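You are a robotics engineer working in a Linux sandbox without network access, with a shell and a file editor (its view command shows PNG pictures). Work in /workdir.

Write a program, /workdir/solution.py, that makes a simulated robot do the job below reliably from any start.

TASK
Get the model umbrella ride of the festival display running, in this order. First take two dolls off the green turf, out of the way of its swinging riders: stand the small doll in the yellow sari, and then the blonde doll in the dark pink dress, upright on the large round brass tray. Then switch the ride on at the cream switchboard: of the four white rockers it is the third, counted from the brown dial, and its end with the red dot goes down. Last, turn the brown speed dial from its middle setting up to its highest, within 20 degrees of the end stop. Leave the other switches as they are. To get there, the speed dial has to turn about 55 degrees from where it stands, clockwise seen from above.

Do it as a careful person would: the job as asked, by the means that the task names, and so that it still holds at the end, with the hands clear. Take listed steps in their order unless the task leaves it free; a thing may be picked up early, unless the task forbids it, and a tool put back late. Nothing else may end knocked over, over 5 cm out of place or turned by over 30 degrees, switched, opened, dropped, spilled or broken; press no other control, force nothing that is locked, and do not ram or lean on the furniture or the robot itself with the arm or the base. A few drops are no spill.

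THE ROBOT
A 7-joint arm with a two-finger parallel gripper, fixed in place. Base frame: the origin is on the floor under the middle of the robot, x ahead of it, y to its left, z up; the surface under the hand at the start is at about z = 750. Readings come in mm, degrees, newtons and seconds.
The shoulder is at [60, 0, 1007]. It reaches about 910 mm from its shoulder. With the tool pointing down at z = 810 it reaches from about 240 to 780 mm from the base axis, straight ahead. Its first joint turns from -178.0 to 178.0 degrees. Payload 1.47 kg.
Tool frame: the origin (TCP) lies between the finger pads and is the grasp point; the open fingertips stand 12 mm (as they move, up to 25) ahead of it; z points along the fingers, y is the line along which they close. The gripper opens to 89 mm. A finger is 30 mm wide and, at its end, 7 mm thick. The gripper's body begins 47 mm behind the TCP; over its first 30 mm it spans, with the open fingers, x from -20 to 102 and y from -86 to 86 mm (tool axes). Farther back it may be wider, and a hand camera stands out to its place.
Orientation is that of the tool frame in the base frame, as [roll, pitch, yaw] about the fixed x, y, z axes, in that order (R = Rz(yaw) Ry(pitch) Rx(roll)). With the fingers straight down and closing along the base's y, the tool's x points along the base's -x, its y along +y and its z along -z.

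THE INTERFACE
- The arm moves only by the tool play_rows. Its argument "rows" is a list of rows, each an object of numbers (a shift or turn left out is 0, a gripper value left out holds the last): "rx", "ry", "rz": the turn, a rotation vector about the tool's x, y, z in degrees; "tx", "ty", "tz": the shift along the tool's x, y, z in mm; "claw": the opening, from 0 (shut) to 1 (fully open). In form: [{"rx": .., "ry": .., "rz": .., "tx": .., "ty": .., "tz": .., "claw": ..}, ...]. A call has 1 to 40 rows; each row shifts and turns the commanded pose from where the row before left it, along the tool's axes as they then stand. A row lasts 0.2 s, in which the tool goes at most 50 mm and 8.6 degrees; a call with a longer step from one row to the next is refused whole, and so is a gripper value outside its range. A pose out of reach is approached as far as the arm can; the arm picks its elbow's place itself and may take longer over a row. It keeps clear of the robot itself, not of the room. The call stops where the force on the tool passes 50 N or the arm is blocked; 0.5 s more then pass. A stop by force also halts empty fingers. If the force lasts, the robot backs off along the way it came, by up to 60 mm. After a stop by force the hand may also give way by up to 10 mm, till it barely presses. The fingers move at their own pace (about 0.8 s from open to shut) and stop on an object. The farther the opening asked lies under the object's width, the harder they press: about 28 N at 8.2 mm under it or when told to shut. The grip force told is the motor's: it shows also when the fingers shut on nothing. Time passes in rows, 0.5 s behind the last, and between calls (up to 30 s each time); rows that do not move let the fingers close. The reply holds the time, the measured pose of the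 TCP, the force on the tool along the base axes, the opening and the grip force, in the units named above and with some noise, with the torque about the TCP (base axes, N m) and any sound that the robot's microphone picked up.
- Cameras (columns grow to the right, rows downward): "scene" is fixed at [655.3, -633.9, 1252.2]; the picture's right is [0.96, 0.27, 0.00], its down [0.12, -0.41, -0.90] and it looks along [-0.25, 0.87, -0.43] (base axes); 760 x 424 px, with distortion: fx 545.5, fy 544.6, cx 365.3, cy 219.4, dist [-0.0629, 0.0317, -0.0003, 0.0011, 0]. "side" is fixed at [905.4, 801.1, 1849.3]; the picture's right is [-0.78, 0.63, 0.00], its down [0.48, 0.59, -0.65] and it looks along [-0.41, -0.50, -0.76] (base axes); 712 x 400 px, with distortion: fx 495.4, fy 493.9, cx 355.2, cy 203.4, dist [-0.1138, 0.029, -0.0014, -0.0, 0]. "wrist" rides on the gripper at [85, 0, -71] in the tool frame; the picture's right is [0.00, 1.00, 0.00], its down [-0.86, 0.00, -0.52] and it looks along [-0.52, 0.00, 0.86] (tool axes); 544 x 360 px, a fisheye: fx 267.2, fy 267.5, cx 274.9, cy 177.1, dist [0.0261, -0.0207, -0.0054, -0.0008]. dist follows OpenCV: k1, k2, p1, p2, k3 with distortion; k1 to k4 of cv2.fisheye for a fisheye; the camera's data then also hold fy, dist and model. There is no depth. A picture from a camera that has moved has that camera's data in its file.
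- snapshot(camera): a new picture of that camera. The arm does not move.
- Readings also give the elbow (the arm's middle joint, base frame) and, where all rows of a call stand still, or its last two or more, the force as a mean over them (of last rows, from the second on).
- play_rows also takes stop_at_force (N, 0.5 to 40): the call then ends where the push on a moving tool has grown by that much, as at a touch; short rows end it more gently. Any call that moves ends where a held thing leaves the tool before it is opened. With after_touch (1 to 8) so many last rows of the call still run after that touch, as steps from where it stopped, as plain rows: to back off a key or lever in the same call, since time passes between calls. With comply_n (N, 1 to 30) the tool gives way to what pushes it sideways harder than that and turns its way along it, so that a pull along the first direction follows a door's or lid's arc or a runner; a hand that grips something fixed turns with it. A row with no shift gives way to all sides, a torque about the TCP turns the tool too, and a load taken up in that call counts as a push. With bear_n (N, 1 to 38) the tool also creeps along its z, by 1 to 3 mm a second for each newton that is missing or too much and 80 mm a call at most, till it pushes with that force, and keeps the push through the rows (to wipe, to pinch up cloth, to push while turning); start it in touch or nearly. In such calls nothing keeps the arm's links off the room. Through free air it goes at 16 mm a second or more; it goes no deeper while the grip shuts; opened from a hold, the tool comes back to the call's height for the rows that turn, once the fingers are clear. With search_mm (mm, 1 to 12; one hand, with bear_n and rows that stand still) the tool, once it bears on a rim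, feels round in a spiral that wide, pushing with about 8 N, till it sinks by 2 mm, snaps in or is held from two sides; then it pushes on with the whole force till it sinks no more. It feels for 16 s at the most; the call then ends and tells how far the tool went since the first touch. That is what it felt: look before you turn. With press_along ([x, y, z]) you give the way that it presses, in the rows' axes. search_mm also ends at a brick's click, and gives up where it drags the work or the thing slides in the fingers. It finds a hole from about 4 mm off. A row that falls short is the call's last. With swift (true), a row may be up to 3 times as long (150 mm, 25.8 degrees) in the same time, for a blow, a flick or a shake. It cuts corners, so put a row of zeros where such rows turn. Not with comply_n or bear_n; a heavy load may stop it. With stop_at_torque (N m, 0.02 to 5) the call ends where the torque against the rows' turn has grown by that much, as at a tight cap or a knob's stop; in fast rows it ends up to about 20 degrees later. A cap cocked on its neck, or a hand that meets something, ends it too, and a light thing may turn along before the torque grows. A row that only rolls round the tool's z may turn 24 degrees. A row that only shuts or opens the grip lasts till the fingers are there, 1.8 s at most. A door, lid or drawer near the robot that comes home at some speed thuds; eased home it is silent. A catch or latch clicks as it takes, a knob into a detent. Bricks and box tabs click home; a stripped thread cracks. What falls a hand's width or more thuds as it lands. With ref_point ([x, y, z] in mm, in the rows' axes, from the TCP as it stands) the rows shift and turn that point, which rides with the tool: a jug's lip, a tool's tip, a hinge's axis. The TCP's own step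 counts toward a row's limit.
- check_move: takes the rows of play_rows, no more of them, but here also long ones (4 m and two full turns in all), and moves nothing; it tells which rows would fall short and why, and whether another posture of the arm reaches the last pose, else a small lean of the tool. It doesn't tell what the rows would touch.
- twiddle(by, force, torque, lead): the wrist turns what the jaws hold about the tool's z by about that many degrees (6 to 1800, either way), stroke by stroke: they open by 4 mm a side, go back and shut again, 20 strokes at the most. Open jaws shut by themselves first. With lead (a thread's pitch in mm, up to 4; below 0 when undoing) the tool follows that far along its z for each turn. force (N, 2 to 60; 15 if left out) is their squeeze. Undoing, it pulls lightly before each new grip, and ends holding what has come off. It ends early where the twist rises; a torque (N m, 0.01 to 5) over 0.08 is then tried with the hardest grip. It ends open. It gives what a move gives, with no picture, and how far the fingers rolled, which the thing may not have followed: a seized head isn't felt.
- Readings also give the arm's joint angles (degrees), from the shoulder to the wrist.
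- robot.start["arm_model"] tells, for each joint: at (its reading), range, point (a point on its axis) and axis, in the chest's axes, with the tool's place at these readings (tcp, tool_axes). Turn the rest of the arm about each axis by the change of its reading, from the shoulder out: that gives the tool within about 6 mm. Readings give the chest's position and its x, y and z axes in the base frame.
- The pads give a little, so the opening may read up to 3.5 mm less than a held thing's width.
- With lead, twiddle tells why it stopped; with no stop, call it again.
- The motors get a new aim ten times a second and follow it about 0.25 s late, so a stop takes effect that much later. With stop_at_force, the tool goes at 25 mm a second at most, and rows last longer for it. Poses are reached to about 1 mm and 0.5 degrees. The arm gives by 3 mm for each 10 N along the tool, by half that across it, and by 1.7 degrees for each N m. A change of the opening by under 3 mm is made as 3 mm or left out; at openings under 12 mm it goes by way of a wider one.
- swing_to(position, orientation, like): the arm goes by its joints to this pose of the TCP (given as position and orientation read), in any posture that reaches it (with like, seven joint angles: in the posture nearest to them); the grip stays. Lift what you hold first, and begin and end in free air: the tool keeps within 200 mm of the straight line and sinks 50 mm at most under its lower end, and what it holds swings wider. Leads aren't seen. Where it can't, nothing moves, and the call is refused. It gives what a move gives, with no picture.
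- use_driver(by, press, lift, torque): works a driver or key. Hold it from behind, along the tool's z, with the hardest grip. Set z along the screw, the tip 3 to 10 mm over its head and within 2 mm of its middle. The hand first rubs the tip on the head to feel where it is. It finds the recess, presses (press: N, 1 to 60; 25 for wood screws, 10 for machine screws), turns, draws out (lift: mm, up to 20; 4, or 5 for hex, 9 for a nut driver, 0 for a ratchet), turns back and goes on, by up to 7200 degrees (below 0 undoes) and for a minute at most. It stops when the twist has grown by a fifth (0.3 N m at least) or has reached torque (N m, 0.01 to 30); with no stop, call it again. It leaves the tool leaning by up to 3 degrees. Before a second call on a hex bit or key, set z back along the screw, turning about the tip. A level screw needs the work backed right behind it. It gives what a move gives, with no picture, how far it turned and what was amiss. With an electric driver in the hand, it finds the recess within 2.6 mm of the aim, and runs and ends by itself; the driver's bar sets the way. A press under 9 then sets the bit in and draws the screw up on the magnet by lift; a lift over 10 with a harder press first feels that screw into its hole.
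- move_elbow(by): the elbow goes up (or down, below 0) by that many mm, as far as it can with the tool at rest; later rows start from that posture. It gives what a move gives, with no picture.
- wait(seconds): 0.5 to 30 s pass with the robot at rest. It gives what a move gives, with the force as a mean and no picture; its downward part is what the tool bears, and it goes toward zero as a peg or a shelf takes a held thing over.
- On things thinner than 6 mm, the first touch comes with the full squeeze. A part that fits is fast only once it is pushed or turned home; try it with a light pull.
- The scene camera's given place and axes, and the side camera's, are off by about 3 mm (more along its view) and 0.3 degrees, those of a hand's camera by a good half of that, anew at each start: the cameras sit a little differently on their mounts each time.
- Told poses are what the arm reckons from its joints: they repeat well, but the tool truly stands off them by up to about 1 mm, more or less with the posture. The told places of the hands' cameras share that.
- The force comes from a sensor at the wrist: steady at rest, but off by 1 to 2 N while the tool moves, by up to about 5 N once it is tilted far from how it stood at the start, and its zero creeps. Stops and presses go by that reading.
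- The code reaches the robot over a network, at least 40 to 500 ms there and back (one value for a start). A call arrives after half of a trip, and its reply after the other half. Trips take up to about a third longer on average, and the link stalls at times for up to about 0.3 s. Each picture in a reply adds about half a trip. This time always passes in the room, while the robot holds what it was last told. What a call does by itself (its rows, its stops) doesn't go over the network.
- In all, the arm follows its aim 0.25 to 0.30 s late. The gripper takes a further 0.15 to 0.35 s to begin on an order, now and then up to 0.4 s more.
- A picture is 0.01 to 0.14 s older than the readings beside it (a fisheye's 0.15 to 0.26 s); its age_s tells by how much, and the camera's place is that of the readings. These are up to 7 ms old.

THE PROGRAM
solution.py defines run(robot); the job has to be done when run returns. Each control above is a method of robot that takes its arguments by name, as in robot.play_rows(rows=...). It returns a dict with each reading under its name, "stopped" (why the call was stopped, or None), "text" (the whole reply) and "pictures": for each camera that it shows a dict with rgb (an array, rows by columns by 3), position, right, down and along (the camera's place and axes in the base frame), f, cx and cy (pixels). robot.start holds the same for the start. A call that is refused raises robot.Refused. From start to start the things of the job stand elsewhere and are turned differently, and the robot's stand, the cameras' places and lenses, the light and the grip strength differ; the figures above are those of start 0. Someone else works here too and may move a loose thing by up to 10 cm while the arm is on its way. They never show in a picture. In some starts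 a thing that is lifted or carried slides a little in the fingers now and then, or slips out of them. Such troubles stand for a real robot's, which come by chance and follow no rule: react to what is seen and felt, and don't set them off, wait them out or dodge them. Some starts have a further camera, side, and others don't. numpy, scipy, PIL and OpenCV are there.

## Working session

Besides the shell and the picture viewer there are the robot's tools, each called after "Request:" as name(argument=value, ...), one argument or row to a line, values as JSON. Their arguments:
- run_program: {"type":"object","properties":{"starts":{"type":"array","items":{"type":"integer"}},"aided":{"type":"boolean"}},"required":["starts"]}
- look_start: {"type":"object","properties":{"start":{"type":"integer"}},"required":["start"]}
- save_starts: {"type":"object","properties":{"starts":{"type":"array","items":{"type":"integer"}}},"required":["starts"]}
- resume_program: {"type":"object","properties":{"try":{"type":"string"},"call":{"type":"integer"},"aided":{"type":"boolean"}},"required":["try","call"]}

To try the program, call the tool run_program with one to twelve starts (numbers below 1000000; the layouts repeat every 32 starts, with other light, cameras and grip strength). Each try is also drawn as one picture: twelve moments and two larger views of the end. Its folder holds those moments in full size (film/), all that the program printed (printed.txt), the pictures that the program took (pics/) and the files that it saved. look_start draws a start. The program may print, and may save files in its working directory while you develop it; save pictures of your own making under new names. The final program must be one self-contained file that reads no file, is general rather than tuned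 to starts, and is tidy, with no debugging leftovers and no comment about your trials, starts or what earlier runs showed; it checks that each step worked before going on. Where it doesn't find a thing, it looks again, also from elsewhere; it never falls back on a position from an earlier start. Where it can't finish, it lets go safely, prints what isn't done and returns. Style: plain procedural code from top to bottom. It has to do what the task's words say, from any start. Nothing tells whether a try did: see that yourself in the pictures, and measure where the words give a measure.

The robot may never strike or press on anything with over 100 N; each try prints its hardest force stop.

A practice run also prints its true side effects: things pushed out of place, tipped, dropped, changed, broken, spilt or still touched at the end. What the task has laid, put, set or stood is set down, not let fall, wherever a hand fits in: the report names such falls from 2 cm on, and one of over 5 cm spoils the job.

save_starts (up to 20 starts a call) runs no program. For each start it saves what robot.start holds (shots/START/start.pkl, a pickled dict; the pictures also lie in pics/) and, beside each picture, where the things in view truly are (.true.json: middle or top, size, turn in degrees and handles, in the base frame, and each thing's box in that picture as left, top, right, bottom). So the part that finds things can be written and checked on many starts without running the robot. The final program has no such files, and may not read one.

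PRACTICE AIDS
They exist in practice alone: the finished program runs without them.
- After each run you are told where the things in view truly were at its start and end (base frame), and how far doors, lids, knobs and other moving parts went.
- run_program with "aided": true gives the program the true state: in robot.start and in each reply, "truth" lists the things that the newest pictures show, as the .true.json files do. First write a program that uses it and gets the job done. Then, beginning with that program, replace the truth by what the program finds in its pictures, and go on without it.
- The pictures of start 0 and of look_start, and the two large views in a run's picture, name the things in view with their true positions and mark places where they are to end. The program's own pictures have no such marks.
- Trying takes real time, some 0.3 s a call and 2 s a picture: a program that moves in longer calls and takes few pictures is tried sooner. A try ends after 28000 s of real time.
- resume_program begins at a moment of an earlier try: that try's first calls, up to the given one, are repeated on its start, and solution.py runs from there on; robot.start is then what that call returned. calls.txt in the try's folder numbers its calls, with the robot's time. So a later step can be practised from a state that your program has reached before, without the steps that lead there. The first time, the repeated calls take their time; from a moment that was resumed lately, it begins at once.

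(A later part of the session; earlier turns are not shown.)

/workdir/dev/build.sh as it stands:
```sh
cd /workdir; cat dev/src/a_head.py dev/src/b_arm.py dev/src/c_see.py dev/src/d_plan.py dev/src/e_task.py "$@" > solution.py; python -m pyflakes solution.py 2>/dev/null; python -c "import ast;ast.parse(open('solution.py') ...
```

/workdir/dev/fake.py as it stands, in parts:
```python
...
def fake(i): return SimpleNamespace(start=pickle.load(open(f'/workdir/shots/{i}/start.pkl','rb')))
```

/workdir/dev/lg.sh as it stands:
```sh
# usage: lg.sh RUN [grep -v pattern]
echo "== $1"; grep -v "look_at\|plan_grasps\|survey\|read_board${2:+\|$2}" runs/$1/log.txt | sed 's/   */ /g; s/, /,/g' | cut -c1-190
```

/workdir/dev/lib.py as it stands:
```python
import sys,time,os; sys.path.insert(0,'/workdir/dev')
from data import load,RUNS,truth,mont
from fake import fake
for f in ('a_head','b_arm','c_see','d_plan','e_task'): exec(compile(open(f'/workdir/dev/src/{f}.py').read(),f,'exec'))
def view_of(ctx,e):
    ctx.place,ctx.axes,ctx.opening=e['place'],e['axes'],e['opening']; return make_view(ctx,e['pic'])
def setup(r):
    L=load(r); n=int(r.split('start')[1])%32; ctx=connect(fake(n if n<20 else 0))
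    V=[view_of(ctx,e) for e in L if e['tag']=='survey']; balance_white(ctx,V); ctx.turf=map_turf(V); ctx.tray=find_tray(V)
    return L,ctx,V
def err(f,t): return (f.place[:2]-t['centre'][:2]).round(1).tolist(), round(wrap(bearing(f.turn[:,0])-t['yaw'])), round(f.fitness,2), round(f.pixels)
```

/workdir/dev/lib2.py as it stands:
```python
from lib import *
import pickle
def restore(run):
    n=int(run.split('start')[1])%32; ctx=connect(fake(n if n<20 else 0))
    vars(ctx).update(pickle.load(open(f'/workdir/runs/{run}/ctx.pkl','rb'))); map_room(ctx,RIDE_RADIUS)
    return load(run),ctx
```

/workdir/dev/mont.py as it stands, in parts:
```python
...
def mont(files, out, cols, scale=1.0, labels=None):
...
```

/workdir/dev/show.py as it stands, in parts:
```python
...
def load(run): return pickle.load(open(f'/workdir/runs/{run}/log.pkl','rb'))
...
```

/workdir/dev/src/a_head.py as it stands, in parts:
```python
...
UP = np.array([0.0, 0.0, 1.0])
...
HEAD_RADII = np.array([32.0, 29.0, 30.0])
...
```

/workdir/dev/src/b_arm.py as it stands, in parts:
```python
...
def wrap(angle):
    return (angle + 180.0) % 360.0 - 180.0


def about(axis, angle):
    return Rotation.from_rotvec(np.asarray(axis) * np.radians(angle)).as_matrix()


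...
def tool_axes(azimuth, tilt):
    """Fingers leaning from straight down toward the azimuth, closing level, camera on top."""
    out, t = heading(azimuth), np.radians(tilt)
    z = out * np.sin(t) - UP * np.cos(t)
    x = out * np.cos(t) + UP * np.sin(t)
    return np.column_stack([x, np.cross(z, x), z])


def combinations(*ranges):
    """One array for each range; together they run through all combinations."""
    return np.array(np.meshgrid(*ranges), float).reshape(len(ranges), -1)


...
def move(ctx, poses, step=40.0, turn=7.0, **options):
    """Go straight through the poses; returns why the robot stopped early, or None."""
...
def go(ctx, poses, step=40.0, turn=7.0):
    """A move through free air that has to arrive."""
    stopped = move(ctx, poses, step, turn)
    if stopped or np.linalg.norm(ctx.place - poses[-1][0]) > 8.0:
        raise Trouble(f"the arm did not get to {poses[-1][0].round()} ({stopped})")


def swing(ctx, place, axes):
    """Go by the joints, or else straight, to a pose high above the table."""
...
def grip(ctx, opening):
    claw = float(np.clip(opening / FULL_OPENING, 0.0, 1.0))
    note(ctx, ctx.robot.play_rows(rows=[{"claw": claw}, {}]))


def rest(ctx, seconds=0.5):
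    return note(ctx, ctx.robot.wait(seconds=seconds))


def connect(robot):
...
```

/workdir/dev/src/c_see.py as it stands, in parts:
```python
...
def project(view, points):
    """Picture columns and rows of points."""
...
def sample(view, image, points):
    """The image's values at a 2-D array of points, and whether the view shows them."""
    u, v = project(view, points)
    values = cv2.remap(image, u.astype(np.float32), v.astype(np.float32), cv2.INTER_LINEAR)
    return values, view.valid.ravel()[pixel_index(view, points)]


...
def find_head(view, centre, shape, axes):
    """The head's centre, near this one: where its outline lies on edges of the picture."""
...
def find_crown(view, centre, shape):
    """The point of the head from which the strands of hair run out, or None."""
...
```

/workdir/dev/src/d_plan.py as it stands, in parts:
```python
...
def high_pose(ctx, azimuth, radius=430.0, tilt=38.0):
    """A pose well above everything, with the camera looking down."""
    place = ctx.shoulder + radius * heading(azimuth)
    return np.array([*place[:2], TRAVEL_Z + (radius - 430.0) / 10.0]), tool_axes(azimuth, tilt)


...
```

```bash
cd /workdir; sh dev/lg.sh 019_start13 'close_on\|read_dial\|twist\|press_r\|ride_t\|w=0.0' | sed 's/ J\[[^]]*\]//; s/the force on the tool changed by as much as/touch/; s/ tot[0-9]*//' | cut -c1-135
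```

```text
== 019_start13
 33.3 sighting -> pose([532,527,841] y174 t0 q1.96) [ye 534,527,756 y179 t0]
 33.3 sighting -> pose([896,-73,841] y-110 t0 q2.00) [bl 898,-74,756 y-110 t0]
 71.7 sighting -> pose([532,527,841] y-179 t0 q1.22) [ye 534,527,756 y179 t0]
 75.2 sighting -> pose([532,526,841] y174 t0 q1.12) [ye 534,527,756 y179 t0]
 80.6 approach -> grasp(z132 up0 az38 tilt30 S) tcp[529,526,888] w88.9 g0.1 [ye 534,527,756 y179 t0]
 89.5 ! call51 row 2: the held thing left the tool; the commanded heard=None z=888.0 F=[-0.3,-0.1,1.2] w=40.0 [ye 534,524,755 y-176 t1]
 93.1 take -> False tcp[530,525,926] w38.0 g0.0 [ye 544,539,756 y-174 t0]
 101.6 set_down -> None tcp[498,501,997] w88.9 g0.0 [ye 544,539,756 y-174 t0]
 113.8 sighting -> pose([543,539,841] y174 t0 q2.04) [ye 544,539,756 y-174 t0]
 120.9 sighting -> pose([542,539,841] y-173 t0 q1.60) [ye 544,539,756 y-174 t0]
 124.4 sighting -> pose([543,538,841] y-163 t0 q1.41) [ye 544,539,756 y-174 t0]
 130.6 approach -> grasp(z132 up0 az58 tilt30 S) tcp[539,531,894] w88.9 g0.0 [ye 544,539,756 y-174 t0]
 137.6 ! call78 row 2: the held thing left the tool; the commanded heard=None z=895.1 F=[-0.8,0.0,2.6] w=42.4 [ye 549,538,754 y-171 t4]
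 152.6 take -> True tcp[540,530,929] w22.4 g15.9 [ye 546,539,789 y-167 t2]
 166.1 carry -> True tcp[381,100,932] w16.1 g10.1 [ye 369,134,749 y-109 t33]
 167.4 follow_tray -> True [ye 368,134,749 y-109 t33]
 170.8 carry -> True tcp[376,82,931] w15.6 g9.3 [ye 361,103,744 y-93 t22]
 175.4 ! call99 row 2: touch heard=None z=930.9 F=[0.1,0.3,-0.3] w=16.1 [ye 362,104,744 y-93 t22][bl 898,-74,756 y-110 t0]
 185.6 set_down -> None tcp[410,61,1000] w88.9 g0.1 [ye 435,25,736 y-162 t89]
 202.8 sighting -> pose([437,25,786] y-169 t101 q1.20) [ye 435,25,736 y-162 t89]
 217.9 sighting -> pose([437,25,791] y-166 t96 q1.22) [ye 435,25,736 y-162 t89]
 229.0 sighting -> pose([437,19,798] y-163 t86 q1.40) [ye 435,25,736 y-162 t89]
 232.4 sighting -> pose([437,19,796] y-163 t86 q1.33) [ye 435,25,736 y-162 t89]
 238.0 approach -> grasp(z132 up0 az-83 tilt-10 S) tcp[449,-27,798] w88.9 g0.0 [ye 435,25,736 y-162 t89]
 249.2 ! call136 row 7: the held thing left the tool; the commanded heard=None z=834.2 F=[0.0,-0.3,0.1] w=28.3 [ye 439,27,736 y-160 t89
 250.6 take -> False tcp[449,-27,834] w38.5 g0.0 [ye 439,27,736 y-160 t89]
 258.7 set_down -> None tcp[451,-41,913] w88.9 g0.1 [ye 439,27,736 y-160 t89]
 271.0 sighting -> pose([438,30,784] y-160 t105 q1.04) [ye 439,27,736 y-160 t89]
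 278.1 sighting -> pose([447,1,811] y-162 t80 q1.13) [ye 439,27,736 y-160 t89]
 278.1 approach -> None tcp[458,-57,907] w88.9 g0.1 [ye 439,27,736 y-160 t89]
 278.1 take -> False tcp[458,-57,907] w88.9 g0.1 [ye 439,27,736 y-160 t89]
 290.1 sighting -> pose([440,28,787] y-166 t101 q1.00) [ye 439,27,736 y-160 t89]
 297.2 sighting -> pose([440,30,788] y-160 t96 q1.32) [ye 439,27,736 y-160 t89]
 300.8 sighting -> pose([443,2,804] y-159 t80 q1.22) [ye 439,27,736 y-160 t89]
 300.8 approach -> None tcp[457,-45,870] w88.9 g0.0 [ye 439,27,736 y-160 t89]
 300.8 take -> False tcp[457,-45,870] w88.9 g0.0 [ye 439,27,736 y-160 t89]
 314.9 sighting -> pose([441,29,787] y-167 t100 q1.02) [ye 439,27,736 y-160 t89]
 322.2 sighting -> pose([444,11,803] y-165 t84 q1.26) [ye 439,27,736 y-160 t89]
 322.2 approach -> None tcp[457,-60,908] w88.9 g0.1 [ye 439,27,736 y-160 t89]
 322.2 take -> False tcp[457,-60,908] w88.9 g0.1 [ye 439,27,736 y-160 t89]
 334.7 sighting -> pose([441,27,787] y-169 t100 q1.02) [ye 439,27,736 y-160 t89]
 342.0 sighting -> pose([440,23,798] y-161 t90 q1.32) [ye 439,27,736 y-160 t89]
 345.5 sighting -> pose([442,20,795] y-163 t86 q1.37) [ye 439,27,736 y-160 t89]
 351.0 approach -> grasp(z132 up8 az-83 tilt-20 S) tcp[453,-25,805] w88.9 g0.0 [ye 439,27,736 y-160 t89]
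 364.4 ! call204 row 2: the held thing left the tool; the commanded heard=None z=806.1 F=[-0.2,-0.6,1.0] w=26.0 [ye 441,37,732 y-176 t9
 367.3 ! call206 row 1: the held thing left the tool; the commanded heard=None z=810.4 F=[-0.3,-0.2,0.3] w=26.8 [ye 434,37,740 y-169 t9
 368.6 take -> True tcp[453,-26,810] w24.4 g2.8 [ye 434,37,740 y-169 t92]
 374.1 carry -> False tcp[390,88,930] w23.1 g0.1 [ye 431,35,740 y-177 t93]
 384.4 set_down -> None tcp[382,138,992] w88.9 g0.1 [ye 431,35,740 y-177 t93]
 401.0 sighting -> pose([431,38,792] y33 t101 q1.14) [ye 431,35,740 y-177 t93]
 409.0 sighting -> pose([432,42,793] y69 t97 q1.57) [ye 431,35,740 y-177 t93]
 412.6 sighting -> pose([433,39,796] y99 t97 q1.56) [ye 431,35,740 y-177 t93]
 417.8 approach -> grasp(z132 up4 az-81 tilt-30 S) tcp[446,-6,791] w88.9 g0.0 [ye 431,35,740 y-177 t93]
 425.8 ! call238 row 1: the held thing left the tool; the commanded heard=None z=795.6 F=[0.0,-0.6,0.6] w=43.9 [ye 435,37,744 y-154 t89
 427.2 take -> True tcp[446,-6,796] w42.1 g1.6 [ye 435,37,744 y-154 t89]
 432.6 carry -> False tcp[392,85,928] w41.1 g0.2 [ye 441,18,740 y-147 t87]
 440.4 set_down -> None tcp[386,134,990] w88.9 g0.0 [ye 441,18,740 y-147 t87]
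 456.2 sighting -> pose([445,23,794] y-139 t103 q0.97) [ye 441,18,740 y-147 t87]
 463.8 sighting -> pose([441,20,797] y-167 t97 q1.17) [ye 441,18,740 y-147 t87]
 498.4 sighting -> pose([441,29,792] y-162 t91 q1.48) [ye 441,18,740 y-147 t87]
 502.2 sighting -> pose([442,21,799] y-159 t91 q1.43) [ye 441,18,740 y-147 t87]
 507.6 approach -> grasp(z132 up0 az-73 tilt-20 S) tcp[461,-23,794] w88.9 g0.1 [ye 441,18,740 y-147 t87]
 516.1 ! call288 row 1: the held thing left the tool; the commanded heard=None z=798.7 F=[-0.4,-0.3,-0.1] w=42.1 [ye 451,26,734 y-155 t
 517.4 take -> False tcp[461,-23,799] w42.1 g0.0 [ye 451,26,734 y-155 t86]
 525.3 set_down -> None tcp[468,-49,874] w88.9 g0.1 [ye 456,28,734 y-152 t87]
 537.9 sighting -> pose([459,28,798] y-161 t94 q0.93) [ye 456,28,734 y-152 t87]
 545.1 sighting -> pose([457,27,799] y-152 t84 q1.31) [ye 456,28,734 y-152 t87]
 548.6 sighting -> pose([457,27,800] y-150 t84 q1.35) [ye 456,28,734 y-152 t87]
 554.2 approach -> grasp(z132 up0 az-72 tilt-10 S) tcp[475,-16,801] w88.9 g0.2 [ye 456,28,734 y-152 t87]
 568.8 ! call318 row 3: the held thing left the tool; the commanded heard=None z=814.0 F=[0.1,-0.5,-0.6] w=34.8 [ye 462,36,739 y-153 t8
 570.2 take -> True tcp[474,-16,814] w30.4 g2.8 [ye 462,37,733 y-152 t84]
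 575.8 carry -> False tcp[393,82,926] w29.6 g0.1 [ye 458,34,737 y-160 t90]
 583.7 set_down -> None tcp[381,139,980] w88.4 g0.1 [ye 458,34,737 y-160 t90]
 600.5 follow_tray -> True
 600.5 sighting -> pose([458,37,792] y-179 t102 q1.21) [ye 458,34,737 y-160 t90]
 608.8 sighting -> pose([458,37,791] y-172 t103 q1.30) [ye 458,34,737 y-160 t90]
 620.4 sighting -> pose([458,43,791] y-171 t100 q1.41) [ye 458,34,737 y-160 t90]
 624.2 sighting -> pose([457,40,793] y-165 t94 q1.45) [ye 458,34,737 y-160 t90]
 629.8 approach -> grasp(z132 up7 az-81 tilt-20 S) tcp[471,-5,795] w88.4 g0.0 [ye 458,34,737 y-160 t90]
 640.7 ! call355 row 2: the held thing left the tool; the commanded heard=None z=794.8 F=[-1.7,-0.7,1.8] w=43.9 [ye 462,41,740 y-158 t8
 652.9 take -> True tcp[472,-4,833] w26.0 g16.8 [ye 465,43,779 y-156 t90]
 666.2 carry -> True tcp[369,89,928] w25.5 g16.3 [ye 372,73,785 y116 t16]
 674.6 ! call369 row 19: touch heard=None z=888.8 F=[0.6,-0.4,-0.9] w=25.5 [ye 371,72,746 y116 t17][bl 898,-74,756 y-110 t0]
 685.0 set_down -> None tcp[420,50,936] w88.9 g0.1 [ye 394,63,754 y124 t0]
 695.8 sighting -> pose([392,64,839] y110 t0 q1.65) [ye 394,63,754 y124 t0]
 735.7 sighting -> pose([896,-72,841] y-110 t0 q1.90) [bl 898,-74,756 y-110 t0]
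 739.4 sighting -> pose([896,-72,841] y-110 t0 q1.93) [bl 898,-74,756 y-110 t0]
 744.9 approach -> grasp(z145 up0 az-24 tilt50 S) tcp[901,-65,901] w88.9 g0.2 [bl 898,-74,756 y-110 t0]
 751.5 ! call411 row 2: the held thing left the tool; the commanded heard=None z=901.2 F=[-0.9,-0.8,0.3] w=60.1 [ye 394,63,754 y124 t0]
 756.3 sight_head -> head c[-2.1,-0.7,4.4] lean[-2.3,0.9] sight[-0.765,-0.013,0.644] view64 [bl 903,-75,756 y-90 t1]
 760.5 take -> True tcp[900,-65,939] w58.5 g27.0 [bl 903,-75,794 y-90 t1]
 777.9 carry -> True tcp[329,5,938] w58.5 g27.3 [bl 332,15,793 y61 t0]
 779.2 sight_head -> head c[-2.9,-1.1,4.8] lean[1.6,-2.4] sight[-0.765,-0.014,0.644] view65 [bl 332,15,793 y61 t0]
 786.4 ! call426 row 22: touch heard=None z=898.6 F=[-0.3,-0.5,-0.2] w=58.5 [ye 394,63,754 y124 t0][bl 332,15,754 y61 t0]
 794.0 set_down -> None tcp[365,-44,950] w86.8 g0.0 [bl 332,16,754 y61 t0]
 814.2 sighting -> pose([330,16,839] y65 t0 q1.36) [bl 332,16,754 y61 t0]
 814.2 sighting -> pose([394,63,839] y116 t0 q1.53) [ye 394,63,754 y124 t0]
```

```bash
cd /workdir; sed -n 70,80p runs/019_start13/calls.txt | cut -c1-200; for r in 002_start0 003_start0 004_start0 005_start0 011_start5 012_start5 013_start5; do echo == $r; head -c 1500 runs/$r/printed.txt | cut -c1-170 | head -14; done; grep -n "50 N\|stopp" runs/019_start12/log.txt | cut -c1-250; grep "!" runs/019_start12/log.txt | cut -c1-200
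```

```text
70 123.0 s play_rows
71 124.4 s wait
72 124.7 s snapshot
73 127.5 s play_rows
74 130.6 s play_rows
75 132.4 s play_rows
76 134.1 s play_rows
77 135.8 s play_rows
78 137.6 s play_rows
79 139.8 s play_rows
80 141.5 s play_rows
== 002_start0
/workdir/runs/002_start0 ['.link', 'solution.py', 'printed.txt', 'pics'] 3.13.15 (main, Aug  5 2026, 12:25:43) [GCC 15.3.0] ['Refused', 'start']
dict_keys(['stopped', 'text', 'clock', 'position', 'orientation', 'wrist_force', 'torque', 'gripper_width', 'grasp_force', 'joint angles', 'elbow', 'chest position', 'che
[{'name': 'yellow sari doll', 'centre': [690.0, 356.0, 841.0], 'size': [85.0, 75.0, 170.0], 'yaw': -89.0, 'tilt': 0, 'foot_top_z': [756.0, 926.0]}, {'name': 'large brass 
== 003_start0
Traceback (most recent call last):
  File "solution.py", line 46, in run
    r=robot.snapshot(camera='wrist'); log.append(r); print(tilt,az,r['joint angles'],r['wrist_force'])
                                                                   ~^^^^^^^^^^^^^^^^
KeyError: 'joint angles'
== 004_start0
0 -90 dict_keys(['stopped', 'text', 'taken', 'truth', 'pictures'])
0 -45 dict_keys(['stopped', 'text', 'taken', 'truth', 'pictures'])
0 0 dict_keys(['stopped', 'text', 'taken', 'truth', 'pictures'])
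0 45 dict_keys(['stopped', 'text', 'taken', 'truth', 'pictures'])
0 90 dict_keys(['stopped', 'text', 'taken', 'truth', 'pictures'])
25 100 dict_keys(['stopped', 'text', 'taken', 'truth', 'pictures'])
25 60 dict_keys(['stopped', 'text', 'taken', 'truth', 'pictures'])
25 30 dict_keys(['stopped', 'text', 'taken', 'truth', 'pictures'])
25 0 dict_keys(['stopped', 'text', 'taken', 'truth', 'pictures'])
25 -30 dict_keys(['stopped', 'text', 'taken', 'truth', 'pictures'])
25 -60 dict_keys(['stopped', 'text', 'taken', 'truth', 'pictures'])
25 -100 dict_keys(['stopped', 'text', 'taken', 'truth', 'pictures'])
50 -70 dict_keys(['stopped', 'text', 'taken', 'truth', 'pictures'])
50 -35 dict_keys(['stopped', 'text', 'taken', 'truth', 'pictures'])
== 005_start0
== 011_start5
== 012_start5
== 013_start5
  82.0     ! call52 row 2: the held thing left the tool; the commanded  heard=None z=886.9 F=[0.4, -0.8, -1.4] w=58.0 [ye 651,468,756 y-123 t0][bl 917,-96,756 y-158 t0]
 205.6   ! call127 row 23: the force on the tool changed by as much as heard=None z=902.0 F=[-0.6, -0.4, 0.0] w=58.4 [ye 292,256,754 y132 t0][bl 323,162,753 y-40 t2]
 242.4   ! call152 row 11: the force on the tool changed by as much as heard=None z=837.6 F=[0.0, -0.3, 0.0] w=0.0 [ye 292,256,754 y132 t0][bl 323,166,754 y-40 t0]
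 245.4   ! call155 row 3: the force on the tool passed its limit at 50 heard=click z=833.1 F=[0.1, -0.3, -0.1] w=0.0 [ye 292,256,754 y132 t0][bl 323,166,754 y-40 t0]
```

```bash
cd /workdir; cat > dev/e9.py <<'E'

def run(robot):
    ctx=connect(robot)
    def T():
        t=[t for t in ctx.reply['truth'] if t['name']=='yellow sari doll']
        return t[0] if t else None
    def S():
        t=T(); return f"w{ctx.opening:.0f}/g{ctx.squeeze:.0f}/z{t['foot_top_z'][0]:.0f}/t{t['tilt']}"
    def see(): ctx.reply=robot.snapshot(camera='wrist')
    swing(ctx,*high_pose(ctx,30)); see()
    for h in (132,122):
      for az,tilt in ((25,35),(65,35),(-15,35)):
        t=T()
        if t is None or t['tilt']>10: print('fallen',t); return
        turn=about(UP,t['yaw']); p=np.array([*t['centre'][:2],756.])+turn@[3,1,h]; ax=tool_axes(az,tilt)
        go(ctx,[(p-90*ax[:,2]+40*UP,ax),(p-60*ax[:,2],ax)]); see(); move(ctx,[(p,ax)],step=8)
        out=[f"h{h} rel{wrap(az+90-t['yaw']):.0f}"]
        for a in (56,46,38,30,22,12,0):
            grip(ctx,a); out.append(S())
        out.append('|'); st=move(ctx,[(ctx.place+25*UP,ctx.axes)],step=6); rest(ctx); out.append(S()+str(st)[:25])
        P,A=ctx.place,ctx.axes
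        move(ctx,[(P,about(UP,20)@A),(P,A)],step=15,turn=5); rest(ctx,1.0); out.append(S())
        move(ctx,[(P-23*UP,A)],step=3)
        for a in np.linspace(ctx.opening,89,6): grip(ctx,a)
        move(ctx,[(ctx.place-70*ax[:,2],ax)],step=15); see(); out.append(S()); print(' '.join(out))
E
sh dev/build.sh dev/e9.py
```

```text
(no output)
```

Request:
run_program(
  starts=[8,12],
  aided=true,
)

```text
start 8: the program crashed; ended at 148 s after 95 calls; force stops 0; side effects: umbrella ride was changed; picture: runs/020_start8/film.png
truly, at the start (base frame, mm): yellow sari doll middle [731.0, 301.0, 841.0], turned 54.0 degrees; large brass tray middle [315.0, -129.0, 760.0], turned -144.0 degrees; blonde doll middle [786.0, -168.0, 842.0], turned -31.0 degrees; umbrella switch middle [574.0, -332.0, 802.0], turned to -0.0 degrees (shut 0.0, open 24.0); speed dial middle [575.0, -493.0, 813.0], turned to 60.0 degrees (shut 0.0, open 120.0); sponge middle [300.0, -540.0, 766.0]
truly, at the end (base frame, mm): yellow sari doll middle [723.0, 268.0, 841.0], turned 48.0 degrees; large brass tray middle [315.0, -129.0, 760.0], turned -144.0 degrees; blonde doll middle [786.0, -168.0, 842.0], turned -31.0 degrees; umbrella switch middle [574.0, -332.0, 802.0], turned to -0.0 degrees (shut 0.0, open 24.0); speed dial middle [575.0, -493.0, 813.0], turned to 60.0 degrees (shut 0.0, open 120.0); blue-frocked doll rider middle [794.0, 189.0, 869.0], turned to 0.6 degrees (shut -70.0, open 70.0); rose-frocked doll rider middle [740.0, 123.0, 869.0], turned to 0.7 degrees (shut -70.0, open 70.0); black-hatted doll rider middle [871.0, 158.0, 885.0], turned to 0.7 degrees (shut -70.0, open 70.0); umbrella ride canopy middle [812.0, 119.0, 1041.0],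 turned to -27.3 degrees (shut 0.0, open 360.0); floral-frocked doll rider middle [786.0, 51.0, 869.0], turned to 0.6 degrees (shut -70.0, open 70.0); purple-frocked doll's left arm middle [803.0, 427.0, 841.0], turned to 8.0 degrees (shut 0.0, open 130.0); grey-frocked doll rider middle [868.0, 73.0, 869.0], turned to 0.7 degrees (shut -70.0, open 70.0); purple-frocked doll middle [787.0, 446.0, 835.0], turned -52.0 degrees; purple-frocked doll's right arm middle [775.0, 466.0, 841.0], turned to 2.0 degrees (shut 0.0, open 130.0); clay dancer figurine middle [541.0, 437.0, 823.0], turned 2.0 degrees; small potted plant middle [573.0, 26.0, 825.0], turned -90.0 degrees
truly, parts that move: umbrella switch turns from 0 (shut) to 24 (open) degrees: -0 at the start, -0 to -0 on the way, -0 at the end; speed dial turns from 0 (shut) to 120 (open) degrees: 60 at the start, 60 to 60 on the way, 60 at the end; umbrella ride canopy turns from 0 (shut) to 360 (open) degrees: -0 at the start, -27.3 to -0 on the way, -27.3 at the end; blue-frocked doll rider turns from -70 (shut) to 70 (open) degrees: -0 at the start, -0 to 1 on the way, 0.6 at the end; black-hatted doll rider turns from -70 (shut) to 70 (open) degrees: 0 at the start, 0 to 1.1 on the way, 0.7 at the end; purple-frocked doll's left arm turns from 0 (shut) to 130 (open) degrees: 8 at the start, 8 to 8 on the way, 8 at the end; purple-frocked doll's right arm turns from 0 (shut) to 130 (open) degrees: 2 at the start, 2 to 2 on the way, 2 at the end; rose-frocked doll rider turns from -70 (shut) to 70 (open) degrees: -0 at the start, -0 to 1 on the way, 0.7 at the end
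h132 rel61 w56/g0/z756/t1 w48/g5/z756/t1 w41/g9/z755/t2 w35/g14/z755/t2 w32/g24/z755/t2 w32/g24/z755/t2 w32/g24/z755/t2 | w32/g25/z781/t2None w32/g24/z781/t2 w89/g0/z756/t0
h132 rel94 w56/g0/z756/t0 w47/g2/z755/t2 w40/g5/z755/t2 w35/g13/z755/t3 w32/g24/z755/t4 w32/g22/z755/t4 w32/g22/z755/t4 | w32/g22/z780/t4None w32/g22/z781/t4 w89/g0/z756/t0
h132 rel22 w57/g2/z756/t0 w48/g6/z755/t1 w42/g11/z755/t2 w37/g20/z755/t2 w35/g20/z755/t2 w34/g24/z755/t2 w34/g23/z755/t2 | w34/g23/z779/t2None w34/g24/z779/t2 w89/g0/z756/t0
h122 rel61 w56/g0/z756/t1 w49/g7/z756/t1 w41/g8/z755/t1 w35/g17/z755/t3 w31/g23/z751/t12 w30/g22/z751/t12 w30/g22/z751/t13 | w30/g23/z776/t12None w30/g23/z777/t12 w89/g0/z756/t0
Traceback (most recent call last):
  File "solution.py", line 1600, in run
    go(ctx,[(p-90*ax[:,2]+40*UP,ax),(p-60*ax[:,2],ax)]); see(); move(ctx,[(p,ax)],step=8)
    ~~^^^^^^^^^^^^^^^^^^^^^^^^^^^^^^^^^^^^^^^^^^^^^^^^^
  File "solution.py", line 236, in go
    raise Trouble(f"the arm did not get to {poses[-1][0].round()} ({stopped})")
<run_path>.Trouble: the arm did not get to [710. 240. 927.] (None)

start 12: the program ran to its end; ended at 230 s after 140 calls; force stops 1, the hardest at 50 N; side effects: none; picture: runs/020_start12/film.png
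truly, at the start (base frame, mm): yellow sari doll middle [653.0, 468.0, 841.0], turned -121.0 degrees; large brass tray middle [300.0, 200.0, 760.0], turned 102.0 degrees; blonde doll middle [917.0, -96.0, 842.0], turned -158.0 degrees; umbrella switch middle [574.0, -132.0, 802.0], turned to -0.0 degrees (shut 0.0, open 24.0); speed dial middle [575.0, -293.0, 813.0], turned to 60.0 degrees (shut 0.0, open 120.0); swing switch middle [574.0, -85.0, 802.0], turned to -0.0 degrees (shut 0.0, open 24.0); small potted plant middle [540.0, 86.0, 825.0], turned -90.0 degrees; carousel switch middle [574.0, -179.0, 802.0], turned to -0.0 degrees (shut 0.0, open 24.0); lights switch middle [575.0, -226.0, 802.0], turned to 24.0 degrees (shut 0.0, open 24.0)
truly, at the end (base frame, mm): yellow sari doll middle [600.0, 509.0, 841.0], turned -109.0 degrees; large brass tray middle [300.0, 200.0, 760.0], turned 102.0 degrees; blonde doll middle [917.0, -96.0, 842.0], turned -158.0 degrees; umbrella switch middle [574.0, -132.0, 802.0], turned to -0.0 degrees (shut 0.0, open 24.0); speed dial middle [575.0, -293.0, 813.0], turned to 60.0 degrees (shut 0.0, open 120.0); clay dancer figurine middle [541.0, 637.0, 823.0], turned 2.0 degrees; blue-frocked doll rider middle [756.0, 359.0, 868.0], turned to -0.0 degrees (shut -70.0, open 70.0); purple-frocked doll's right arm middle [775.0, 666.0, 841.0], turned to 2.0 degrees (shut 0.0, open 130.0); purple-frocked doll's left arm middle [803.0, 627.0, 841.0], turned to 8.0 degrees (shut 0.0, open 130.0); purple-frocked doll middle [787.0, 646.0, 835.0], turned -52.0 degrees; black-hatted doll rider middle [833.0, 384.0, 884.0], turned to 0.0 degrees (shut -70.0, open 70.0); rose-frocked doll rider middle [756.0, 278.0, 868.0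], turned to -0.0 degrees (shut -70.0, open 70.0); umbrella ride canopy middle [812.0, 319.0, 1041.0], turned to -0.0 degrees (shut 0.0, open 360.0); orange marigold middle [578.0, 823.0, 773.0], turned -90.0 degrees; floral-frocked doll rider middle [833.0, 253.0, 868.0], turned to -0.0 degrees (shut -70.0, open 70.0); grey-frocked doll rider middle [881.0, 319.0, 868.0], turned to -0.0 degrees (shut -70.0, open 70.0)
truly, parts that move: umbrella switch turns from 0 (shut) to 24 (open) degrees: -0 at the start, -0 to -0 on the way, -0 at the end; speed dial turns from 0 (shut) to 120 (open) degrees: 60 at the start, 60 to 60 on the way, 60 at the end; swing switch turns from 0 (shut) to 24 (open) degrees: -0 at the start, -0 to -0 on the way, -0 at the end; carousel switch turns from 0 (shut) to 24 (open) degrees: -0 at the start, -0 to -0 on the way, -0 at the end; lights switch turns from 0 (shut) to 24 (open) degrees: 24 at the start, 24 to 24 on the way, 24 at the end; umbrella ride canopy turns from 0 (shut) to 360 (open) degrees: -0 at the start, -0 to -0 on the way, -0 at the end; blue-frocked doll rider turns from -70 (shut) to 70 (open) degrees: -0 at the start, -0 to -0 on the way, -0 at the end; black-hatted doll rider turns from -70 (shut) to 70 (open) degrees: 0 at the start, 0 to 0 on the way, 0 at the end
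h132 rel-124 w56/g0/z756/t0 w46/g3/z756/t1 w34/g16/z755/t2 w32/g9/z756/t0 w27/g16/z756/t1 w26/g24/z756/t1 w26/g25/z756/t1 | w26/g24/z781/t1None w26/g25/z780/t2 w89/g0/z756/t0
h132 rel-90 w56/g0/z756/t0 w46/g4/z756/t1 w39/g6/z756/t2 w33/g11/z757/t1 w30/g24/z757/t1 w30/g24/z757/t1 w30/g24/z757/t1 | w30/g24/z783/t1None w30/g25/z783/t1 w89/g0/z756/t0
h132 rel-163 w56/g1/z756/t0 w46/g4/z755/t1 w38/g0/z755/t2 w37/g17/z756/t2 w33/g24/z755/t3 w33/g23/z755/t3 w33/g23/z755/t3 | w33/g23/z780/t3None w31/g26/z779/t4 w89/g0/z756/t0
h122 rel-126 w56/g0/z756/t0 w47/g4/z757/t2 w39/g4/z755/t5 w33/g12/z755/t6 w30/g23/z755/t7 w30/g23/z755/t7 w30/g23/z755/t7 | w28/g26/z778/t9None w28/g26/z779/t9 w89/g0/z756/t0
h122 rel-93 w56/g0/z756/t0 w46/g4/z756/t4 w46/g8/z755/t6 w35/g12/z755/t6 w30/g26/z756/t5 w29/g24/z756/t6 w29/g23/z756/t6 | w29/g23/z781/t6None w29/g23/z780/t6 w88/g0/z756/t0
h122 rel-165 w56/g2/z756/t0 w47/g2/z755/t2 w56/g10/z755/t2 w36/g14/z754/t4 w33/g22/z754/t4 w32/g25/z754/t5 w32/g25/z754/t5 | w29/g26/z773/t11None w29/g25/z773/t10 w89/g0/z756/t0
```

```bash
cd /workdir/dev; cat > t13.py <<'E'
from lib2 import *
import sys
I=[];T=[]
for a in sys.argv[1:]:
    r,t=a.split(':'); L=load(r)
    for i in t.split(','):
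        im=L[int(i)]['pic']['rgb'][...,::-1]; I.append(cv2.resize(im[110:340,150:400].copy(),None,fx=1.5,fy=1.5,interpolation=cv2.INTER_CUBIC)); T.append(f'{r} {i}')
mont(I,'t.png',4,1.0,T)
E
python t13.py 018_start8:19,20 018_start5:19,20 018_start3:19,20 019_start12:19,20 019_start11:23,24 019_start9:23,24
```

```text
(no output)
```

View /workdir/dev/t.png

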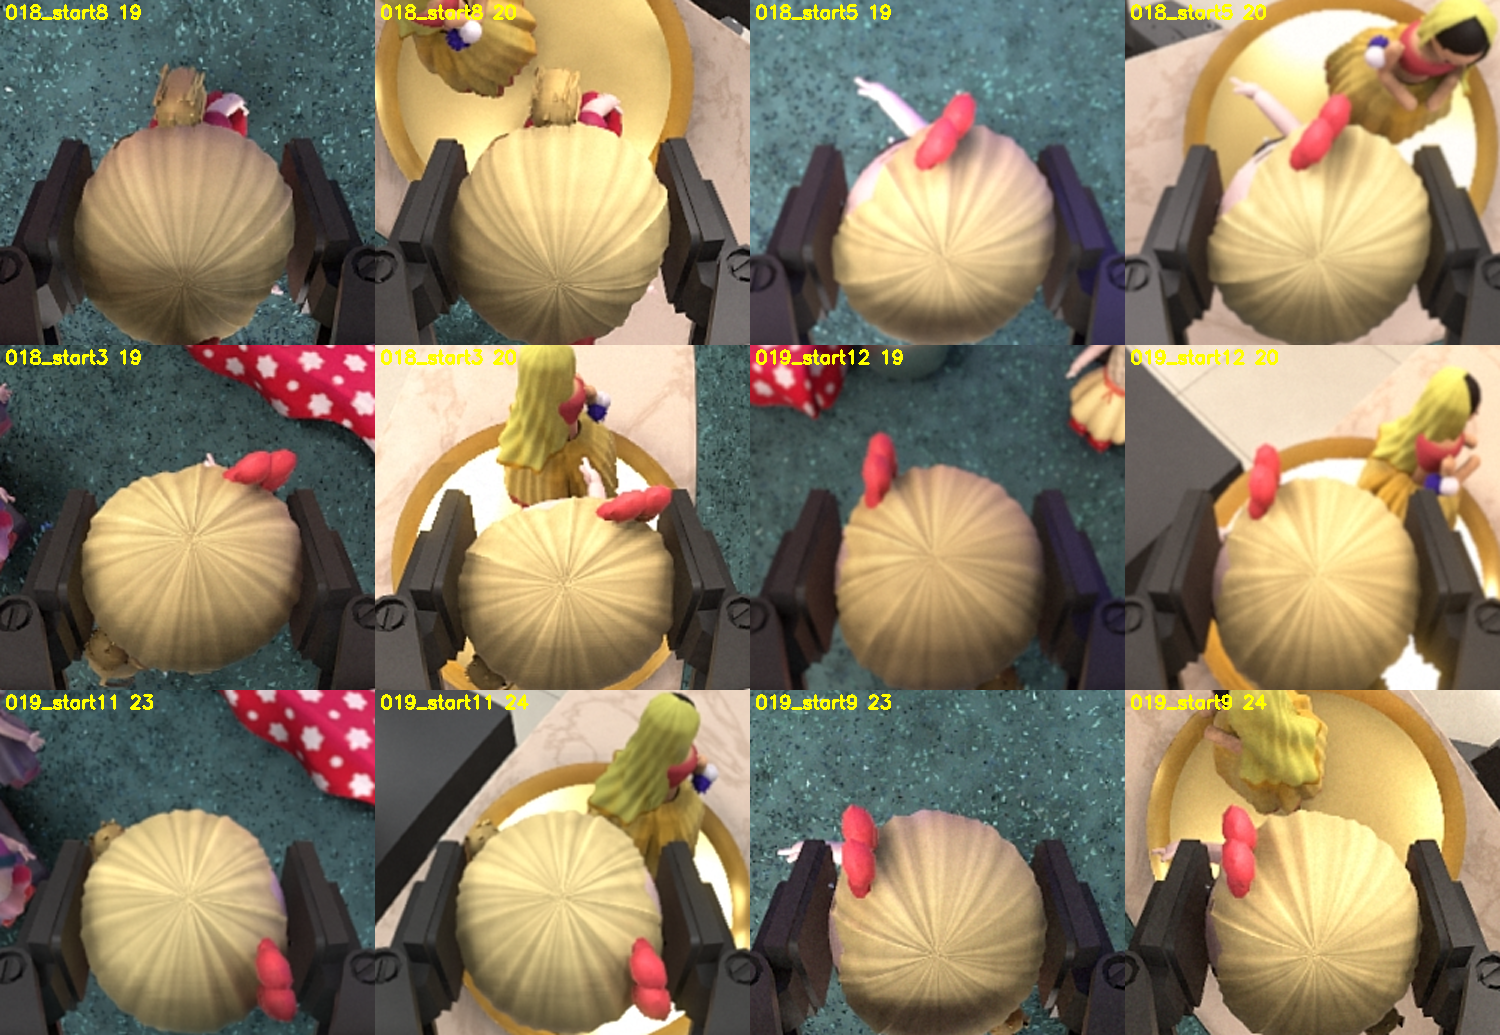

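```bash
cd /workdir/dev; cat > t14.py <<'E'
from lib2 import *
import glob,re,os
cases=[]
for d in sorted(glob.glob('/workdir/runs/01[6789]_*')):
    if not os.path.exists(d+'/log.txt'): continue
    ids=[int(m) for m in re.findall(r'sight_head -> head.*view(\d+)',open(d+'/log.txt').read())]
    if len(ids)<2: continue
    run=os.path.basename(d); L=load(run); ctx=connect(fake(0)); 
    E=[]
    for i in ids:
        e=L[i]; t=[t for t in e['truth'] if t['name']=='blonde doll'][0]
        E.append(dict(pic=e['pic'],place=e['place'],axes=e['axes'],opening=e['opening'],t=t))
    cases.append((run,E))
pickle.dump(cases,open('/tmp/heads.pkl','wb')); print([(r,len(E)) for r,E in cases]); print(cases[0][1][0]['t'])
E
python t14.py
cat > t15.py <<'E'
from lib2 import *
cases=pickle.load(open('/tmp/heads.pkl','rb')); ctx=connect(fake(0))
def hp(v):
    g=np.log(v.lens['rgb'].astype(np.float32).mean(-1)+20); return cv2.GaussianBlur(g,(0,0),0.8)-cv2.GaussianBlur(g,(0,0),3.0)
def forst(v,c,sig=22):
    gy,gx=np.gradient(hp(v)); yy,xx=np.indices(gx.shape)
    for _ in range(12):
        dx,dy=xx-c[0],yy-c[1]; r2=dx*dx+dy*dy+25; g2=gx*gx+gy*gy+1e-9
        mis=(gx*dx+gy*dy)**2/g2/r2
        w=np.exp(-r2/2/sig**2)/np.sqrt(r2)/(g2+np.median(g2[r2<900]))/(1+mis/0.05)
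        A=np.array([[(w*gx*gx).sum(),(w*gx*gy).sum()],[(w*gx*gy).sum(),(w*gy*gy).sum()]])
        b=np.array([(w*gx*(gx*xx+gy*yy)).sum(),(w*gy*(gx*xx+gy*yy)).sum()]); c=np.linalg.solve(A,b)
    return c
for run,E in cases:
    out=[]
    for k,e in enumerate(E):
        v=view_of(ctx,e)
        if k==0: turn=e['axes'].T@about(UP,e['t']['yaw']); c0=np.zeros(3)
        shape=e['axes']@turn*HEAD_RADII
        c=find_head(v,e['place']+e['axes']@c0,shape,e['axes']); cr=find_crown(v,c,shape)
        if k==0: c0=(c-e['place'])@e['axes']
        if cr is None: out.append('none'); continue
        p=np.array(project(v,cr)); q=forst(v,p)
        if k==0: p0,q0,H0=p,q,hp(v)
        else:
            u,w=q0.round().astype(int); res=cv2.matchTemplate(hp(v)[max(w-90,0):w+110,u-70:u+71],H0[w-25:w+26,u-25:u+26],cv2.TM_CCOEFF_NORMED); _,m,_,l=cv2.minMaxLoc(res)
            out.append(f"t{e['t']['tilt']} old{(p-p0).round().astype(int).tolist()} new{(q-q0).round(1).tolist()} ncc{[l[0]-45,l[1]+25+max(w-90,0)-w]}:{m:.2f}")
    print(run,E[0]['t']['tilt'],' | '.join(out[:2]))
E
python t15.py
```

```text
[('017_start2', 2), ('017_start6', 2), ('017_start7', 3), ('018_start2', 2), ('018_start3', 3), ('018_start5', 4), ('018_start8', 3), ('019_start0', 2), ('019_start10', 3), ('019_start11', 2), ('019_start12', 3), ('019_start13', 2), ('019_start9', 2)]
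{'name': 'blonde doll', 'centre': [885.0, -118.0, 842.0], 'size': [76.0, 61.0, 172.0], 'yaw': -26.0, 'tilt': 2, 'foot_top_z': [755.0, 929.0]}
017_start2 2 t2 old[1, -1] new[-0.2, -1.0] ncc[0, np.int64(-1)]:0.75
017_start6 2 t2 old[3, -2] new[-0.4, -0.2] ncc[0, np.int64(-1)]:0.83
017_start7 2 t8 old[5, -16] new[5.5, -19.1] ncc[4, np.int64(-18)]:0.70 | t3 old[5, -17] new[5.4, -19.2] ncc[4, np.int64(-18)]:0.68
018_start2 2 t2 old[-1, 1] new[-0.2, -0.3] ncc[0, np.int64(-1)]:0.77
018_start3 1 t6 old[0, 28] new[-1.7, 31.4] ncc[-2, np.int64(29)]:0.79 | t4 old[1, 29] new[-1.8, 31.4] ncc[-2, np.int64(29)]:0.81
018_start5 1 t1 old[4, -4] new[-0.5, 0.1] ncc[0, np.int64(-1)]:0.81 | t4 old[1, 0] new[-0.7, 0.6] ncc[0, np.int64(-1)]:0.71
018_start8 2 t2 old[6, 8] new[0.4, -0.9] ncc[0, np.int64(-1)]:0.74 | t9 old[5, 7] new[0.2, -0.8] ncc[0, np.int64(-1)]:0.72
019_start0 2 t2 old[3, 1] new[-0.2, -0.5] ncc[1, np.int64(0)]:0.78
019_start10 1 t2 old[-1, -4] new[-0.3, -0.6] ncc[1, np.int64(-1)]:0.71 | t3 old[-1, -4] new[-0.4, -0.6] ncc[1, np.int64(-1)]:0.72
019_start11 1 t1 old[0, 0] new[-0.5, -0.3] ncc[0, np.int64(-1)]:0.87
019_start12 1 t4 old[8, 10] new[6.0, 11.9] ncc[6, np.int64(10)]:0.70 | t2 old[8, 11] new[6.0, 11.9] ncc[6, np.int64(10)]:0.69
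019_start13 1 t0 old[2, -1] new[-0.0, 0.0] ncc[-1, np.int64(-1)]:0.85
019_start9 3 t4 old[3, 0] new[2.5, -0.6] ncc[3, np.int64(-2)]:0.70
```

```bash
cd /workdir/dev; cat > t16.py <<'E'
exec(open('t15.py').read().split('for run,E')[0])
from scipy import optimize
def ray(v,q): return cv2.getRectSubPix(v.rays,(1,1),tuple(map(float,q)))[0,0]
for run,E in cases:
    out=[]
    for k,e in enumerate(E):
        v=view_of(ctx,e); A=e['axes']; P=e['place']
        if k==0:
            turn=A.T@about(UP,e['t']['yaw']); shape=A@turn*HEAD_RADII
            c=find_head(v,P,shape,A); cr=find_crown(v,c,shape); q=forst(v,np.array(project(v,cr)))
            x,y=np.meshgrid(*[np.radians(np.arange(-100,100.1,1.5))]*2); a=np.hypot(x,y)+1e-9
            S=c+np.dstack([x*np.sin(a)/a,y*np.sin(a)/a,np.cos(a)])@shape.T
            si=v.eye-S; face=(si*(S-c)).sum(-1)>9*np.linalg.norm(si,axis=-1)
            val,sh=sample(v,hp(v),S); red,_=sample(v,cv2.dilate((v.colour[...,0]>0.15).astype(np.float32),np.ones((11,11))),S)
            m=face&sh&(a<np.radians(100))&(red<0.5); val=np.tanh(val[m]/val[m].std()); S=(S[m]-P)@A
            d0=np.linalg.norm(cr-v.eye); crown=(v.eye+d0*ray(v,q)-P)@A; c0=(c-P)@A; q0=q
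            continue
        H=hp(v); u,w=q0.round().astype(int)
        cr=find_crown(v,P+A@c0,A@turn*HEAD_RADII); q=forst(v,np.array(project(v,cr))); r=ray(v,q)@A; eye=(v.eye-P)@A
        B=np.column_stack([np.cross([0,1,0],turn[:,2]),[0,1,0],turn[:,2]])
        def score(X):
            R=Rotation.from_rotvec(X[:,:3]@B.T,degrees=True).as_matrix()
            pts=np.einsum('pij,mj->pmi',R,S-crown)+(eye+(d0+X[:,3:4])*r)[:,None]
            s,_=sample(v,H,pts@A.T+P); s=np.tanh(s/0.02); return (s*val).sum(1)/np.sqrt((s*s).sum(1)*(val*val).sum())
        t0=time.time(); X=combinations(range(-8,9,4),range(-12,13,4),np.arange(-8,8.1,2),[0,6]).T; sc=score(X); x=X[np.argmax(sc)]
        for st in (2,1,0.5):
            for _ in range(4):
                X=x+st*combinations(*[[-1,0,1]]*4).T*[1,1,.5,1.5]; sc=score(X); x=X[np.argmax(sc)]
        R=Rotation.from_rotvec(x[:3]@B.T,degrees=True).as_matrix(); cc=R@(c0-crown)+eye+(d0+x[3])*r
        out.append(f"t{e['t']['tilt']} x{x.round(1).tolist()} ncc{sc.max():.2f} dc{(cc-c0).round(1).tolist()} {time.time()-t0:.1f}s")
    print(run,E[0]['t']['tilt'],' | '.join(out[:2]))
E
python t16.py
```

```text
017_start2 2 t2 x[2.5, -0.5, 0.8, 0.0] ncc0.69 dc[-0.3, -0.2, -0.3] 0.9s
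017_start6 2 t2 x[1.5, 3.0, 0.5, 2.2] ncc0.76 dc[0.1, 0.9, 2.6] 0.9s
017_start7 2 t8 x[-4.5, -7.0, 0.5, 12.0] ncc0.56 dc[-9.2, -1.0, 9.5] 1.0s | t3 x[-4.5, -5.5, 0.5, 18.8] ncc0.56 dc[-13.6, -1.1, 14.1] 0.7s
018_start2 2 t2 x[2.0, 0.0, 0.8, -0.8] ncc0.70 dc[-0.1, 0.0, -1.1] 0.7s
018_start3 1 t6 x[0.5, 11.0, 0.8, 6.8] ncc0.63 dc[-8.9, -0.2, 2.0] 0.7s | t4 x[0.5, 9.0, 0.8, 2.2] ncc0.64 dc[-5.7, -0.3, -1.5] 0.7s
018_start5 1 t1 x[1.0, 2.0, -0.2, 1.5] ncc0.68 dc[-0.7, -0.2, 1.4] 0.8s | t4 x[2.5, 2.5, 0.2, 0.8] ncc0.62 dc[0.2, 0.2, 1.0] 0.6s
018_start8 2 t2 x[0.0, 1.5, 0.2, 0.8] ncc0.69 dc[0.9, 0.9, 1.7] 0.7s | t9 x[0.0, 1.5, 0.0, 0.8] ncc0.69 dc[1.2, 0.8, 1.7] 0.6s
019_start0 2 t2 x[1.0, -0.5, 0.2, 1.5] ncc0.80 dc[-1.8, 0.7, 0.6] 0.7s
019_start10 1 t2 x[1.5, -2.0, -0.5, -1.5] ncc0.63 dc[0.9, -0.1, -1.3] 0.6s | t3 x[1.5, -3.0, -0.5, -2.2] ncc0.62 dc[1.1, 0.0, -2.1] 0.5s
019_start11 1 t1 x[0.5, 2.5, 0.0, 3.8] ncc0.74 dc[-1.7, -0.1, 4.2] 0.8s
019_start12 1 t4 x[-2.0, 5.0, -2.0, 5.2] ncc0.72 dc[-4.8, 0.5, 3.6] 0.7s | t2 x[-2.0, 5.0, -2.0, 4.5] ncc0.73 dc[-4.1, 0.7, 2.7] 0.6s
019_start13 1 t0 x[-1.0, 3.0, 0.0, -1.5] ncc0.57 dc[2.0, -1.1, -0.2] 0.7s
019_start9 3 t4 x[2.0, 1.0, 0.0, 1.5] ncc0.56 dc[-0.5, 0.7, 1.3] 0.6s
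```

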